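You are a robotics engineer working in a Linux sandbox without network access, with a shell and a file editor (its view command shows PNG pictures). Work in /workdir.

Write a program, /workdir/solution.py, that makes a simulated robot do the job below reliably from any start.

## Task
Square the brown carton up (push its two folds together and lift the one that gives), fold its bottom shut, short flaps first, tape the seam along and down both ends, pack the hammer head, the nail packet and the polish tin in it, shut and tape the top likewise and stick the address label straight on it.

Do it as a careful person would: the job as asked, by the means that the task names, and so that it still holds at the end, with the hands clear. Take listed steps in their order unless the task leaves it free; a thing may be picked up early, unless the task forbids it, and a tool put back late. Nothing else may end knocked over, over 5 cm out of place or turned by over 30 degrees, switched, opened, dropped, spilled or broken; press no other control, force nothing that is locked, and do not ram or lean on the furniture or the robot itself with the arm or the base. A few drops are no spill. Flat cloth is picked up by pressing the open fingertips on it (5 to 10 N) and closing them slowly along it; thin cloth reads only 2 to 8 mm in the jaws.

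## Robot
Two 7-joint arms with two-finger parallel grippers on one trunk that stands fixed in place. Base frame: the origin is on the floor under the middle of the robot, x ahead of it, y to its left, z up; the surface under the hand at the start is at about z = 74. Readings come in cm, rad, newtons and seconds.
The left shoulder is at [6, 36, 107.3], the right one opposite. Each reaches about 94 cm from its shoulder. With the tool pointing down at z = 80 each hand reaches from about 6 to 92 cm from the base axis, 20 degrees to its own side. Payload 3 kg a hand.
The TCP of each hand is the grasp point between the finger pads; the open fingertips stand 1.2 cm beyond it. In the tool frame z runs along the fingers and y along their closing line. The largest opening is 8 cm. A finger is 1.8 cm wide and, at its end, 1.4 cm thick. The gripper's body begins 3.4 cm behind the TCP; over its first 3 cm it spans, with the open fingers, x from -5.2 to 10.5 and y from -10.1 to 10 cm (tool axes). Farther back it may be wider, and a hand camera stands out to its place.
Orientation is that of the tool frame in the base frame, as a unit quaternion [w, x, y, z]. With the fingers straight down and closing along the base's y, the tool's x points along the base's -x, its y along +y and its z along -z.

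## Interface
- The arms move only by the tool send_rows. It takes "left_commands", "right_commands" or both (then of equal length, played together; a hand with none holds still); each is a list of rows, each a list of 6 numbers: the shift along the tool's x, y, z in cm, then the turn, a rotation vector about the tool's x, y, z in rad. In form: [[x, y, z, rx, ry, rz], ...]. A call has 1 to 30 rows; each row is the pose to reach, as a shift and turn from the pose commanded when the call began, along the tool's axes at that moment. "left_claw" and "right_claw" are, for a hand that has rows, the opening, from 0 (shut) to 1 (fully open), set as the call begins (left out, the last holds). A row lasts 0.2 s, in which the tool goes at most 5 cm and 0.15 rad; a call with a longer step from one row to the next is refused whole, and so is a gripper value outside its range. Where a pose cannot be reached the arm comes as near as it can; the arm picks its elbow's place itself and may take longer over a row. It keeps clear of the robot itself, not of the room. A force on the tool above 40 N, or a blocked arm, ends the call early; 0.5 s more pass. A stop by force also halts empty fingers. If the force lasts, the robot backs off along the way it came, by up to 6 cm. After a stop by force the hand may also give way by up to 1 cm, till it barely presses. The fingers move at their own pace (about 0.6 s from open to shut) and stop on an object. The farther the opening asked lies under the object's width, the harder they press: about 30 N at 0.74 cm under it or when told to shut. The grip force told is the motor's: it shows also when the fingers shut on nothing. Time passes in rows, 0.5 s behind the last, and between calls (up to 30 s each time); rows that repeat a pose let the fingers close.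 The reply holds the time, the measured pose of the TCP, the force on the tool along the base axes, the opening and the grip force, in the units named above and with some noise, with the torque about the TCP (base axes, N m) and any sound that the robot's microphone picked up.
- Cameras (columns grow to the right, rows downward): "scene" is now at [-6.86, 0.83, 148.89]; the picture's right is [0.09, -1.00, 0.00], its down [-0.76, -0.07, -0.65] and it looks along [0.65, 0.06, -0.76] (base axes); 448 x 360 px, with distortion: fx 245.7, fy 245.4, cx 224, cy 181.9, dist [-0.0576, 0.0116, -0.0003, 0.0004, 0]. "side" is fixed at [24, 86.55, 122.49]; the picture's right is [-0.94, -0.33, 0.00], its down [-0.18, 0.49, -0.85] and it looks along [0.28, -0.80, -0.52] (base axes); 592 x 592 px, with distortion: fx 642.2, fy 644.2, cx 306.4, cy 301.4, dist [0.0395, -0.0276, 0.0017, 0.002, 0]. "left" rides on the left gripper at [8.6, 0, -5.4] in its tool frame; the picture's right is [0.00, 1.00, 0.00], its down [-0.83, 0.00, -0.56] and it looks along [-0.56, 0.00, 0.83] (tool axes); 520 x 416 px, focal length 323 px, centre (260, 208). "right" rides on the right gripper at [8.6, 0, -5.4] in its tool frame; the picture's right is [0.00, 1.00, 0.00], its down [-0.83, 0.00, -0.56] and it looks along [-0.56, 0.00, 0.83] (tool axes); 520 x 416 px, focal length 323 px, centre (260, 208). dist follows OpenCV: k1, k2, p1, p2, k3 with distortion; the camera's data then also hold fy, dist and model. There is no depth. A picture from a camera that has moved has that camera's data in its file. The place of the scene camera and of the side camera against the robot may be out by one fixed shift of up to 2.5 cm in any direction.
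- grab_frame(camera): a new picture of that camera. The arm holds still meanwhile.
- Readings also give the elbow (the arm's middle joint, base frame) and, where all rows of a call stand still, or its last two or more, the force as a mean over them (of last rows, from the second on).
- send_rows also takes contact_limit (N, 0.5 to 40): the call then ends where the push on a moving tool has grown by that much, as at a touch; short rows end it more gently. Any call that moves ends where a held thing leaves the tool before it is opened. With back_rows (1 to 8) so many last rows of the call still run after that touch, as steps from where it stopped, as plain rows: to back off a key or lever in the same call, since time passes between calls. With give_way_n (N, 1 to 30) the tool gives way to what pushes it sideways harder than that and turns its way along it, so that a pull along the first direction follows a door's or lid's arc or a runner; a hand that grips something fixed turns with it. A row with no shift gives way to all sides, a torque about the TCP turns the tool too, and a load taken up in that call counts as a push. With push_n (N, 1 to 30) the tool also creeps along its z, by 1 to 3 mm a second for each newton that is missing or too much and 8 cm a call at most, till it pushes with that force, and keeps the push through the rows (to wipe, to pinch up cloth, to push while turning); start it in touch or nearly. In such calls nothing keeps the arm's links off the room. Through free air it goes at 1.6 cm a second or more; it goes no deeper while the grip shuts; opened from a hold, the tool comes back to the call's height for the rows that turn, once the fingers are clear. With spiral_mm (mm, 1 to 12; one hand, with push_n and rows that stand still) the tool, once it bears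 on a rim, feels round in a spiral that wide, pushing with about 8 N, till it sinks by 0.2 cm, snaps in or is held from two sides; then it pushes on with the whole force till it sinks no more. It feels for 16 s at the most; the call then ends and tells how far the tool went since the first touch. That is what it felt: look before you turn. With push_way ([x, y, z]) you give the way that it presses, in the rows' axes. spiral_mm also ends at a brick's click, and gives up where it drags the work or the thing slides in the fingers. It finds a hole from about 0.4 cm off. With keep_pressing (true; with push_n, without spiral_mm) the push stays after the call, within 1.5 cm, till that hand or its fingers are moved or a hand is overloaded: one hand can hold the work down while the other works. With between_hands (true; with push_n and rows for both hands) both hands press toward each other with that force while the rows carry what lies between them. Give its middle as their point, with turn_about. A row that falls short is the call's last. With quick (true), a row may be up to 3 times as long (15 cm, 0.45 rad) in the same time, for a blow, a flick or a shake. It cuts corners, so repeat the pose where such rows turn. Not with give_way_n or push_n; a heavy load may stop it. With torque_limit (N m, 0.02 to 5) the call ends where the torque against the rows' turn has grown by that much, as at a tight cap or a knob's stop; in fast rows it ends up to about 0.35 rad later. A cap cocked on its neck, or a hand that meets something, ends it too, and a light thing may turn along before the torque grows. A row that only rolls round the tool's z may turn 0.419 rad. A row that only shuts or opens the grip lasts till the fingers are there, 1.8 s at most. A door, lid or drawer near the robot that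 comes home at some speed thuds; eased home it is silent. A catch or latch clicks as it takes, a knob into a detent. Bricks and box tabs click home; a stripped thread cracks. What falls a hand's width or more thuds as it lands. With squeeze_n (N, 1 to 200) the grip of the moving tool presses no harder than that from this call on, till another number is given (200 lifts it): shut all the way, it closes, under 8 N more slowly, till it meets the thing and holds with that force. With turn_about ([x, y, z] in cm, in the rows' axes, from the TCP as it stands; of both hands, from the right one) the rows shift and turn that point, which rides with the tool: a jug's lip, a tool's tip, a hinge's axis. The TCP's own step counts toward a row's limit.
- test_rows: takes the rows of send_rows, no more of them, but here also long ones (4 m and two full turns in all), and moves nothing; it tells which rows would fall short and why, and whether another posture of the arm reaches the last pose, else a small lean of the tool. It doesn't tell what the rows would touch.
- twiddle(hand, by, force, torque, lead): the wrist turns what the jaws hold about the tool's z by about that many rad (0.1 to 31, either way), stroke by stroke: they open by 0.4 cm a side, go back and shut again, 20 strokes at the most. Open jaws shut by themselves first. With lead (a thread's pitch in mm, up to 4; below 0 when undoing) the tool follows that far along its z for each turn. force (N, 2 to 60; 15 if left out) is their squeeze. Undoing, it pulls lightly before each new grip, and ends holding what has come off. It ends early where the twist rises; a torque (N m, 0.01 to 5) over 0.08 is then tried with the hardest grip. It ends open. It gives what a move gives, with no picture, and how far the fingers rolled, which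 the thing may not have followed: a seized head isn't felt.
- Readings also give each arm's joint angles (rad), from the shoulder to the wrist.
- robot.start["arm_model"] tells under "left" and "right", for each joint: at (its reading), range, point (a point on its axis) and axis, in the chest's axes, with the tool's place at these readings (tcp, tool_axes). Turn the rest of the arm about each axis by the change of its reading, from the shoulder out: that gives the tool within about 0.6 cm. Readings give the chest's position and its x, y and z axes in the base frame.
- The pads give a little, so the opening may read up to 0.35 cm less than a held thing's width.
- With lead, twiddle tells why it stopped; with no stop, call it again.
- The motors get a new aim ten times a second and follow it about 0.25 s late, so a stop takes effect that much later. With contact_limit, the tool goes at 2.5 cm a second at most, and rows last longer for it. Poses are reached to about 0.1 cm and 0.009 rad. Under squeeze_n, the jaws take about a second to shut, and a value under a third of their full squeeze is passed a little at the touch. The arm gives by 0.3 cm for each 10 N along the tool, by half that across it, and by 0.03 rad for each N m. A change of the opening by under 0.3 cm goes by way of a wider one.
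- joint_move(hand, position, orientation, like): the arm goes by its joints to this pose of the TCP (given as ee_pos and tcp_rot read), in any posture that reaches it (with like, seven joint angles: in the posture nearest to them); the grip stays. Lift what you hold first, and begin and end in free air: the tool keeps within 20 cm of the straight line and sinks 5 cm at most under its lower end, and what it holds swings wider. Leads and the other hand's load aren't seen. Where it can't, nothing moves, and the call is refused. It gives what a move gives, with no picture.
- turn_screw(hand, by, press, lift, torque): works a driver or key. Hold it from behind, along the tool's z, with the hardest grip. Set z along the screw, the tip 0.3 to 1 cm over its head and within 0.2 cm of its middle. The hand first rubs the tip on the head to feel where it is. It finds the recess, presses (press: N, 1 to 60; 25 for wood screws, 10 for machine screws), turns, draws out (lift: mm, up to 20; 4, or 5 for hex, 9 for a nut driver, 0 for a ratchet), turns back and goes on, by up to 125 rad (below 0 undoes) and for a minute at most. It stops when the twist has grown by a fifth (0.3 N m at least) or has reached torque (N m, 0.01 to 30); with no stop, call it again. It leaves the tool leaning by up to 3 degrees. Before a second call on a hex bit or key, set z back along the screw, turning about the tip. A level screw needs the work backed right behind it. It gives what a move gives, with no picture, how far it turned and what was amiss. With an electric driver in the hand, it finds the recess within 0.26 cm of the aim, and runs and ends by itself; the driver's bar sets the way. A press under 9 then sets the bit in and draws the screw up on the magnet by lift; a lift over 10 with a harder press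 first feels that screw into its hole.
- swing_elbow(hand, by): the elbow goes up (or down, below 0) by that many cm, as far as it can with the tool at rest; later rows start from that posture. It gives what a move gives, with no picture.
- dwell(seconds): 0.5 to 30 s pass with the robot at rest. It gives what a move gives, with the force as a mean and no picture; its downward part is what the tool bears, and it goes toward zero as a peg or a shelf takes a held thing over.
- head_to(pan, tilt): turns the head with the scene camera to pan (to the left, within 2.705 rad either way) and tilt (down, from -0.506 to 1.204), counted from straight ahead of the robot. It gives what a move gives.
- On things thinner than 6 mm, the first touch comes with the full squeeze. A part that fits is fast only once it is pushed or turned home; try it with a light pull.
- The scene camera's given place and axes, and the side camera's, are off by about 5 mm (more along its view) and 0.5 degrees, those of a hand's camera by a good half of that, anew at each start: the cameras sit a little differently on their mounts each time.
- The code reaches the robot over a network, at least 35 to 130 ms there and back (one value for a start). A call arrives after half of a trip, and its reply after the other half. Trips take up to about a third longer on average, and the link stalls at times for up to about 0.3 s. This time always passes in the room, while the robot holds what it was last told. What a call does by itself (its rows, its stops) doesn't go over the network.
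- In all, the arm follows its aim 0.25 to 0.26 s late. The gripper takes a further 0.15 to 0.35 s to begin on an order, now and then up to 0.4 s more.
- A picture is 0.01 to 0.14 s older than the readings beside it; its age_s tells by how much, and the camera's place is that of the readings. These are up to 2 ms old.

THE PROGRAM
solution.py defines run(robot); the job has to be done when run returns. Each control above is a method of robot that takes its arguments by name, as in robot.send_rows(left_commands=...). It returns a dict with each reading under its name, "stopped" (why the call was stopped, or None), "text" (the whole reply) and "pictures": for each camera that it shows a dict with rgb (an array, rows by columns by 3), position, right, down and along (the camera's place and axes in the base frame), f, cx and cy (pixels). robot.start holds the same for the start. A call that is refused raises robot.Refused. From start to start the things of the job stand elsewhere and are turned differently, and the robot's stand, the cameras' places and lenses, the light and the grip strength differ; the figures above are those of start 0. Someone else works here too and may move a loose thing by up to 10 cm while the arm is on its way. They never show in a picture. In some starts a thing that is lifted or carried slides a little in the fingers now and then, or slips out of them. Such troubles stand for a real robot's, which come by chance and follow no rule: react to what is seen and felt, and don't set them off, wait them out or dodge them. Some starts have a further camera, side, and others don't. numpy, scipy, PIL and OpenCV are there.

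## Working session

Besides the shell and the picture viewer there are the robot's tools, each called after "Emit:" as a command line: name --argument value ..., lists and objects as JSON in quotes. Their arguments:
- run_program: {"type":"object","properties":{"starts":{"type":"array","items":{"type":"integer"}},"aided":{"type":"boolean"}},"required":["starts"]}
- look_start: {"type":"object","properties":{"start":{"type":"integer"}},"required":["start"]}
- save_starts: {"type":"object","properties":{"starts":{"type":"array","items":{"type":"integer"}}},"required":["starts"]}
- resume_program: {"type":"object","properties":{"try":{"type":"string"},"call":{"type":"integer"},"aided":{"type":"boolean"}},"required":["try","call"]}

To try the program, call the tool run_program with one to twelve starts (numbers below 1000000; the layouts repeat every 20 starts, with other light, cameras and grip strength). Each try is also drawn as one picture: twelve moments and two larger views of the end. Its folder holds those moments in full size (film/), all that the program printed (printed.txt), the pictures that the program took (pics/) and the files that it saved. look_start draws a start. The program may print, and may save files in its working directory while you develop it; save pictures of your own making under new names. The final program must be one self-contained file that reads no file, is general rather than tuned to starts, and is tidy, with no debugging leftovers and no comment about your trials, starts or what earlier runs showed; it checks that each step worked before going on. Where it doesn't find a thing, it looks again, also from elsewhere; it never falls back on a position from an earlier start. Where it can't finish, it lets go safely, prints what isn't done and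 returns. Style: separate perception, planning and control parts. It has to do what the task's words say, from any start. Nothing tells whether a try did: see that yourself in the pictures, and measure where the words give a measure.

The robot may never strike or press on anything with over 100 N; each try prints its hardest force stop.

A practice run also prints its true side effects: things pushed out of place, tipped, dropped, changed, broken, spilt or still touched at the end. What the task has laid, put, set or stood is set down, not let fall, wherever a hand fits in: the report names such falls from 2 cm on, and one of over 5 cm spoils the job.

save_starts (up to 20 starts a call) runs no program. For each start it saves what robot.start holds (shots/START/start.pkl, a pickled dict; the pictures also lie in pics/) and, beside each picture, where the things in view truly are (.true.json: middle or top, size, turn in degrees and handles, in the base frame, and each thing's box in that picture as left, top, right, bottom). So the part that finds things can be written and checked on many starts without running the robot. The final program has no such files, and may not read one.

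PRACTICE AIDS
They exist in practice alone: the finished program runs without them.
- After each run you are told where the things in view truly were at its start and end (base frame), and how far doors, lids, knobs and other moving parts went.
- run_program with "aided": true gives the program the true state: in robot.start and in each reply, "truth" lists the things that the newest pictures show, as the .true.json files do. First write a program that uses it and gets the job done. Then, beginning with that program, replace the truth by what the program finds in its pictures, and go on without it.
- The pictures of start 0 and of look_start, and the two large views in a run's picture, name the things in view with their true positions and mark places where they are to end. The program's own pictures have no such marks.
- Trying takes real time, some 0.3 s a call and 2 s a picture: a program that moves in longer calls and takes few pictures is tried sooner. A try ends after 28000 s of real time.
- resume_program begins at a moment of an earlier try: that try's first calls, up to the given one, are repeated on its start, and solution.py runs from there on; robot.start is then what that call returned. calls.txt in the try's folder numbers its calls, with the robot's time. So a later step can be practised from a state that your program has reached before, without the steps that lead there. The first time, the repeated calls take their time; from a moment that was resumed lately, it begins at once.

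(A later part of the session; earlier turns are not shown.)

View /workdir/tmp/m.png

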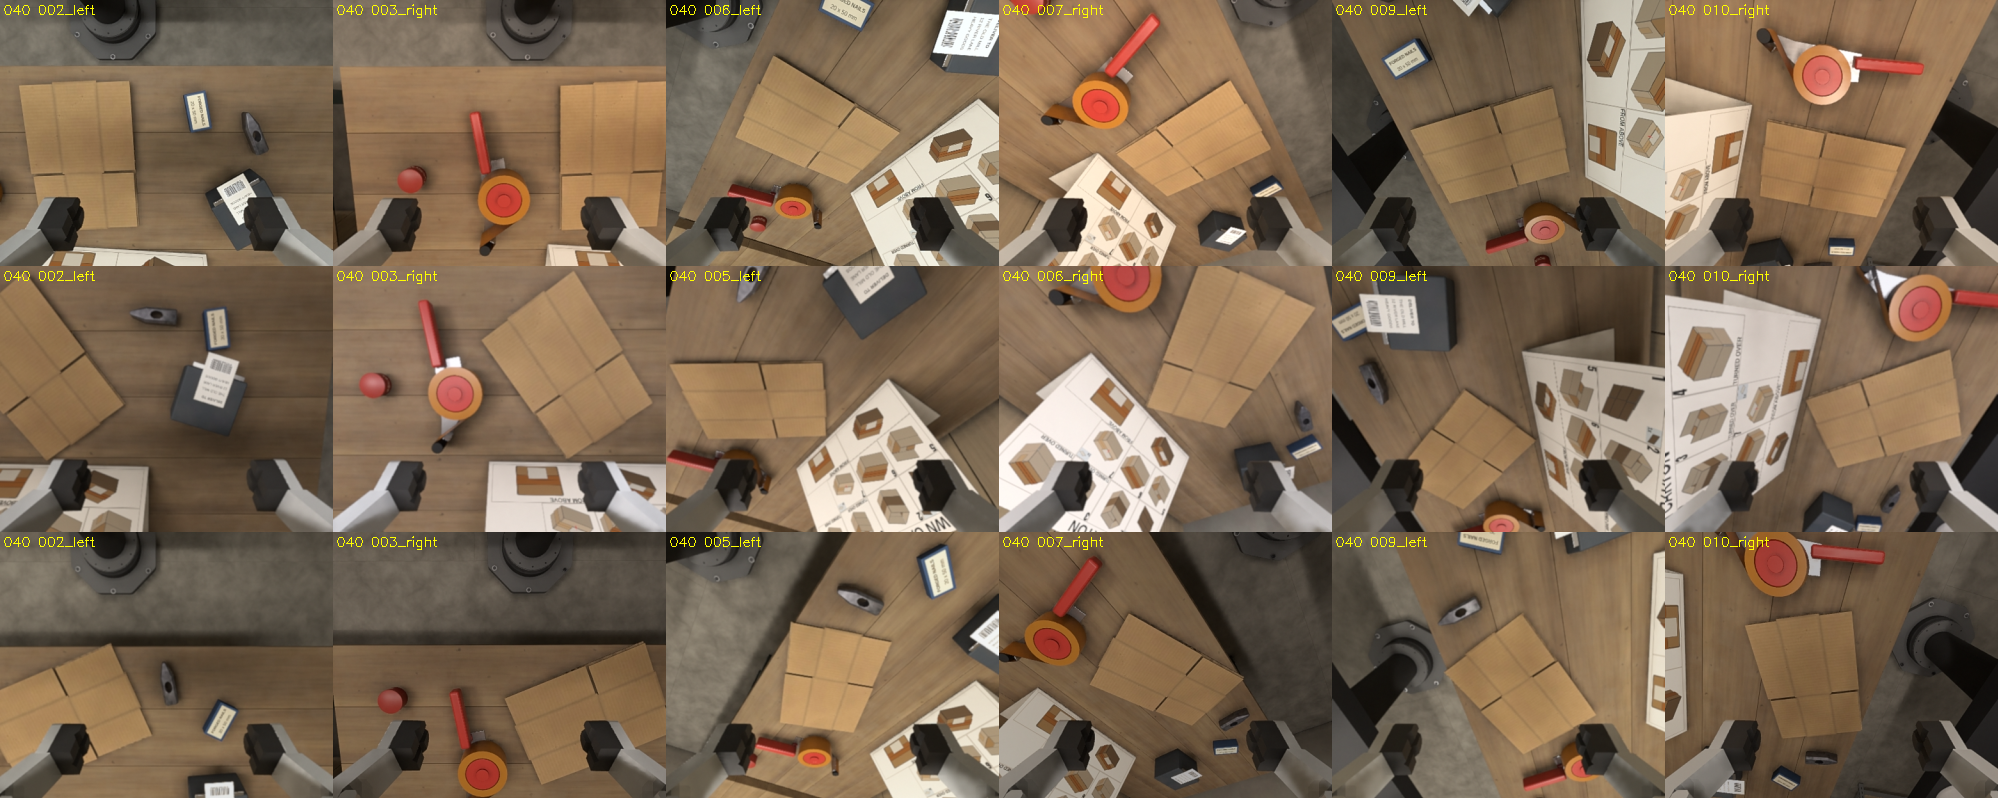

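```bash
cd /workdir; ls; ls src dev tmp
```

```text
dev
pics
runs
shots
solution.py
src
start0
tmp
dev:
base.py
e1.py
e10.py
e11.py
e12.py
e13.py
e14.py
e15.py
e16.py
e17.py
e18.py
e19.py
e2.py
e20.py
e21.py
e22.py
e23.py
e24.py
e25.py
e26.py
e27.py
e28.py
e29.py
e3.py
e4.py
e5.py
e6.py
e7.py
e8.py
e9.py
f1.py

src:
a_geometry.py
d_control.py
dev.py

tmp:
arm.py
crop.py
k1.py
k2.py
k3.py
k4.py
k5.py
lay.py
m.png
m2.png
m3.png
mont.py
pk.py
r1.py
truth.py
```

```bash
cd /workdir; cat src/a_geometry.py src/d_control.py src/dev.py dev/f1.py
```

```text
"""Square up, tape, fill, shut and label a carton with two arms.

Lengths are in cm, forces in N, and angles in degrees unless a name says otherwise. A pose is a pair
(position of the TCP, matrix whose columns are the tool's axes). The file has five parts: geometry,
perception, planning, control and the job itself.
"""
import itertools
from dataclasses import dataclass, replace

import cv2
import numpy as np
from scipy import ndimage, optimize
from scipy.spatial.transform import Rotation

# ======================================================================================================
# Geometry
# ======================================================================================================

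EX, EY, EZ = np.eye(3)
SIDE = {'left': 1, 'right': -1}
TIP_REACH = 1.2         # the fingertips stand this far beyond the TCP
TIP_HALF = 0.9          # half a finger's width
FINGER = 1.4            # a finger's thickness
FULL_OPENING = 8.0


def vec(*values):
    return np.array(values, float)


def unit(v):
    return np.asarray(v, float) / np.linalg.norm(v, axis=-1, keepdims=True)


def sin(degrees):
    return np.sin(np.radians(degrees))


def cos(degrees):
    return np.cos(np.radians(degrees))


def wrap(degrees, period=360.0):
    """The equivalent angle nearest to zero."""
    return (degrees + period / 2) % period - period / 2


def rot(axis, degrees):
    return Rotation.from_rotvec(np.radians(degrees) * np.asarray(axis, float)).as_matrix()


def rotation_between(first, second):
    """Rotation vector (rad), in the first orientation's axes, that leads to the second."""
    return Rotation.from_matrix(first.T @ second).as_rotvec()


def tool_axes(z, x):
    z = unit(z)
    x = unit(x - z * (x @ z))
    return np.column_stack([x, np.cross(z, x), z])


def upright(yaw=0.0):
    """Fingers straight down; at yaw 0 they close along y and the camera is on the robot's side."""
    return rot(EZ, yaw) @ tool_axes(-EZ, -EX)


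def lean(toward, degrees, camera_ahead):
    """Fingers tilted from the vertical toward a level direction, closing across that direction."""
    x = toward * cos(degrees) + EZ * sin(degrees)
    return tool_axes(toward * sin(degrees) - EZ * cos(degrees), x if camera_ahead else -x)


def tip_at(point, axes, edge=0.0, reach=TIP_REACH):
    """Pose that puts the fingertips' middle, or their edge at tool x = edge, at a point."""
    return np.asarray(point, float) - axes @ vec(edge, 0, reach), axes


def shifted(pose, by):
    return pose[0] + np.asarray(by, float), pose[1]


@dataclass(frozen=True)
class Frame:
    """A place and a turn about the vertical."""
    origin: np.ndarray
    yaw: float = 0.0

    @property
    def axes(self):
        return rot(EZ, self.yaw)

    def to_base(self, points):
        return self.origin + np.asarray(points, float) @ self.axes.T

    def to_local(self, points):
        return (np.asarray(points, float) - self.origin) @ self.axes

    def pose(self, local):
        return self.to_base(local[0]), self.axes @ local[1]

    def local_pose(self, pose):
        return self.to_local(pose[0]), self.axes.T @ pose[1]

    def moved(self, by=(0, 0, 0), turn=0.0):
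        return Frame(self.to_base(by), self.yaw + turn)

    def toward(self, other, share):
        return Frame(self.origin + (other.origin - self.origin) * share, self.yaw + (other.yaw - self.yaw) * share)

    def gap(self, other):
        return np.linalg.norm((other.origin - self.origin)[:2])


BASE = Frame(np.zeros(3))


# ======================================================================================================
# Control
# ======================================================================================================

class Trouble(Exception):
    """A step did not go as planned."""


class Hands:
    """Moves the two hands along lists of poses and keeps track of what they were last told."""

    ROWS_PER_CALL = 30
    STIFFNESS = 33.0        # N per cm by which a hand gives
    EASY_JOINTS = {'left': (-0.05, -0.45, 0.0, 2.55, 0.0, 1.05, -0.05), 'right': (0.3, -0.45, 0.0, 2.55, 0.0, 1.05, 0.3)}

    def __init__(self, robot):
        self.robot = robot
        self.reading = robot.start
        self.aim = {hand: self.pose(hand) for hand in SIDE}

    def pose(self, hand):
        w, x, y, z = self.reading[hand + '_tcp_rot']
        return vec(*self.reading[hand + '_ee_pos']), Rotation.from_quat([x, y, z, w]).as_matrix()

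    def force(self, hand):
        return vec(*self.reading[hand + '_ft_force'])

    def torque(self, hand):
        return vec(*self.reading[hand + '_ft_torque'])

    def width(self, hand):
        return self.reading[hand + '_grip_width']

    def heard(self, sound):
        return any(sound in line for line in self.reading['text'].splitlines() if line.startswith('heard'))

    def picture(self, hand):
        self.reading = self.robot.grab_frame(camera=hand)
        return self.reading['pictures'][hand]

    def wait(self, seconds):
        self.reading = self.robot.dwell(seconds=seconds)

    def resync(self, hand):
        """Take the aim anew from the readings, allowing for the hand's give under load."""
        position, axes = self.pose(hand)
        force = self.force(hand)
        self.aim[hand] = (position - force / self.STIFFNESS if np.linalg.norm(force) > 2.5 else position), axes

    def move(self, frame=BASE, step=4.0, swing=0.13, hold=1, opening=None, limits=None, **ways):
        """Move hands together through their poses (left=[...], right=[...]), given in a frame.

        step (cm) and swing (rad) bound a row, hold rows end the move, opening (cm, by hand) is set as it begins and
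        limits go to send_rows. Returns whether a contact limit ended the move; any other stop raises Trouble.
        """
        limits = limits or {}
        paths = self._paths({hand: [frame.pose(p) for p in way] for hand, way in ways.items()}, step, swing, hold)
        claws = {hand + '_claw': float(np.clip(cm / FULL_OPENING, 0, 1)) for hand, cm in (opening or {}).items()}
        for first in range(0, len(next(iter(paths.values()))), self.ROWS_PER_CALL):
            part = {hand: path[first:first + self.ROWS_PER_CALL] for hand, path in paths.items()}
            rows = {hand + '_commands': self._rows(hand, poses) for hand, poses in part.items()}
            self.reading = self.robot.send_rows(**rows, **claws, **limits)
            stopped = self.reading['stopped']
            strayed = [hand for hand in part if 'push_n' not in limits and self._strayed(hand, part[hand][-1])]
            for hand in part:
                self.aim[hand] = part[hand][-1]
                if stopped or 'push_n' in limits or hand in strayed:
                    self.resync(hand)
            if stopped and 'contact_limit' in limits and 'as much as was asked' in self.reading['text']:
                return True
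            if stopped or strayed:
                raise Trouble(f'a move was stopped ({stopped})' if stopped else f'the {strayed[0]} hand fell short')
        return False

    def go(self, hand, *poses, opening=None, **options):
        return self.move(opening=None if opening is None else {hand: opening}, **options, **{hand: poses})

    def shift(self, hand, *offsets, **options):
        """Move one hand by offsets from its aim, in base axes."""
        return self.go(hand, *[shifted(self.aim[hand], offset) for offset in offsets], **options)

    def grip(self, hand, opening, rows=4):
        self.go(hand, opening=opening, hold=rows)

    def touch(self, hand, offset, force=3.0, step=0.3):
        """Move by an offset until the hand meets something; returns whether it did."""
        return self.shift(hand, offset, step=step, limits={'contact_limit': force})

    def push(self, hand, force, *poses, keep=False, **options):
        """Go through poses, or stand, while pressing downward with a force."""
        limits = {'push_n': force, 'push_way': (self.aim[hand][1].T @ -EZ).tolist()}
        self.go(hand, *poses, limits={**limits, 'keep_pressing': True} if keep else limits, **options)

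    def unwind(self, hand):
        """Bring an arm that stands in free air, fingers down, back to an easy posture if it has wound itself up."""
        joints, easy = vec(*self.reading[hand + '_joint angles']), self.EASY_JOINTS[hand]
        if np.abs(joints - easy)[[0, 2, 4]].max() > 0.8:
            position, axes = self.aim[hand]
            x, y, z, w = Rotation.from_matrix(axes).as_quat().tolist()
            self.reading = self.robot.joint_move(hand=hand, position=position.tolist(), orientation=[w, x, y, z], like=list(easy))
            self.resync(hand)

    def _paths(self, ways, step, swing, hold):
        paths = {hand: [] for hand in ways}
        last = {hand: self.aim[hand] for hand in ways}
        for k in range(max(len(way) for way in ways.values())):
            goal = {hand: way[k] if k < len(way) else last[hand] for hand, way in ways.items()}
            moves = {hand: (goal[hand][0] - last[hand][0], rotation_between(last[hand][1], goal[hand][1])) for hand in ways}
            count = max(1, int(np.ceil(max(max(np.linalg.norm(d) / step, np.linalg.norm(r) / swing) for d, r in moves.values()))))
            for hand, (d, r) in moves.items():
                paths[hand] += [(last[hand][0] + d * t, last[hand][1] @ Rotation.from_rotvec(r * t).as_matrix())
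                                for t in np.arange(1, count + 1) / count]
            last = goal
        return {hand: path + [last[hand]] * hold for hand, path in paths.items()}

    def _rows(self, hand, poses):
        position, axes = self.aim[hand]
        return [(axes.T @ (p - position)).tolist() + rotation_between(axes, r).tolist() for p, r in poses]

    def _strayed(self, hand, goal):
        position, axes = self.pose(hand)
        load = np.linalg.norm(self.force(hand))
        return (np.linalg.norm(position - goal[0]) > 1.2 + load / self.STIFFNESS
                or np.linalg.norm(rotation_between(axes, goal[1])) > 0.07 + 0.003 * load)


# ---------------- dev harness (not part of the final file) ----------------
import pickle, base64, time, traceback
np.set_printoptions(precision=1, suppress=True, linewidth=200)
RANGE = np.array([[-2.9, -1.76, -2.9, 0.07, -2.9, -0.6, -3.6], [2.9, 1.76, 2.9, 3.07, 2.9, 3.1, 2.1]])
class Tap:
    def __init__(s, robot, calls=0):
        s.r = robot; s.start = robot.start; s.Refused = robot.Refused; s.calls = calls; s.stage = '-'; s.f = open('log.txt', 'w'); s.truth = {}; s.shots = []; s.last = robot.start
        s.keep(robot.start); s.seen = set()
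    def keep(s, rep):
        T = rep.get('truth')
        if T is not None:
            T = T['things'] if isinstance(T, dict) else T
            s.now = {t['name']: t for t in T}; s.truth.update(s.now)
        else: s.now = {}
    def log(s, *a): print(*a, file=s.f, flush=True)
    def __getattr__(s, name):
        fn = getattr(s.r, name)
        def call(**k):
            s.calls += 1
            try: rep = fn(**k)
            except Exception as e: s.log(s.calls, s.stage, name, 'REFUSED', e); raise
            if 'left_ee_pos' not in rep: return rep
            s.last = rep
            notes = [l[:170] for l in rep['text'].split('\n') if not l.startswith(('time_s', 'left_', 'right_', 'chest', 'head pan', 'stops so far')) and 'joints allow' not in l]
            if name == 'grab_frame':
                s.keep(rep); p = dict(rep['pictures'][k['camera']]); p['rgb'] = cv2.imencode('.png', p['rgb'])[1]
                pickle.dump(dict(pic=p, truth=s.now, cam=k['camera'], reading={a: b for a, b in rep.items() if a not in ('pictures', 'truth', 'text')}), open('p%04d_%s_%s.pkl' % (s.calls, s.stage, k['camera']), 'wb'))
                s.log(s.calls, s.stage, 'picture', k['camera']); return rep
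            o = ''
            for h in SIDE:
                if name == 'send_rows' and h + '_commands' not in k and np.linalg.norm(rep[h + '_ft_force']) < 2.5: continue
                q = np.array(rep[h + '_joint angles']); m = np.minimum(q - RANGE[0], RANGE[1] - q)
                o += ' %s%s F%s T%s w%.2f%s' % (h[0].upper(), np.array(rep[h + '_ee_pos']), np.array(rep[h + '_ft_force']), np.round(rep[h + '_ft_torque'], 2).tolist(), rep[h + '_grip_width'], ' LIM j%d %.2f' % (m.argmin() + 1, m.min()) if m.min() < 0.2 else '')
            s.log(s.calls, s.stage, name[:5], ''.join(x[0] for x in ('push_n', 'contact_limit') if x in k), o, rep['stopped'] or '', notes or '')
            return rep
        return call
    def angles(s):
        return ' '.join(sorted('%s=%.0f' % (''.join(w[0] for w in n.split()[2:]), t['now']) for n, t in s.now.items() if 'now' in t))
CAMERA_AT = vec(8.6, 0, -5.4); CAMERA_TILT = 34.2
def viewpoint(eye, heading, tilt):
    axes = rot(EZ, heading) @ rot(EY, CAMERA_TILT - tilt) @ upright()
    return np.asarray(eye, float) - axes @ CAMERA_AT, axes
def run(robot):
    tap = Tap(robot); H = Hands(tap); tap.stage = 'survey'
    pickle.dump({h: robot.start['pictures'][h] for h in SIDE}, open('start.pkl', 'wb'))
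    for x, w, z, head, tilt in ((46, 22, 120, 0, 8), (44, 30, 116, 55, 36), (66, 28, 119, 105, 25)):
        H.move(hold=2, **{h: [viewpoint((x, 6 + s * w, z), -s * head, tilt)] for h, s in SIDE.items()})
        for h in SIDE: H.picture(h)
    H.move(left=[(vec(44, 34, 106), upright())], right=[(vec(44, -22, 106), upright())])
    tap.stage = 'slide'
    def flat():
        t = tap.truth['brown carton back wall']; a = t['axis']; yaw = np.degrees(np.arctan2(-a[1], -a[0]))
        return Frame(vec(*t['centre'][:2], 74) + rot(EZ, yaw) @ vec(0, 7, 0), yaw)
    f = flat(); g = tap.truth['red tape gun']['centre']; goal = Frame(vec(g[0] - 57.4 + 50, g[1] + 16.6 + 11, 74), 0)
    print(f, goal); R = upright(f.yaw / 2 - f.yaw)
    H.go('left', f.pose(tip_at((0, 0, 12), R)), f.pose(tip_at((0, 0, 1.8), R)))
    H.push('left', 8, hold=5)
    z = H.aim['left'][0][2] - 74
    H.push('left', 8, *[f.toward(goal, t).pose((vec(0, 0, z), R)) for t in (0.5, 1)], step=0.8, swing=0.06, hold=2)
    H.shift('left', (0, 0, 5)); H.go('left', viewpoint((goal.origin[0], goal.origin[1], 112), 0, 3), hold=2); H.picture('left'); print(flat())
    tap.stage = 'drag'
    t = tap.truth['hammer head']; R = upright(wrap(t['yaw'] + 90, 180)); c = vec(*t['centre'])
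    H.go('left', viewpoint(c + (-6, 0, 24), 0, 14), hold=2); H.picture('left'); print(tap.truth['hammer head'])
    H.go('left', tip_at(c + (0, 0, 14), R), tip_at(c + (0, 0, 2), R), opening=0); H.push('left', 8, hold=5)
    H.push('left', 8, shifted(H.aim['left'], (-5, 4, 0)), step=0.8, hold=2)
    H.shift('left', (0, 0, 12)); H.go('left', viewpoint(c + (-6, 0, 24), 0, 14), hold=2, opening=8); H.picture('left'); print(tap.truth['hammer head'])
```

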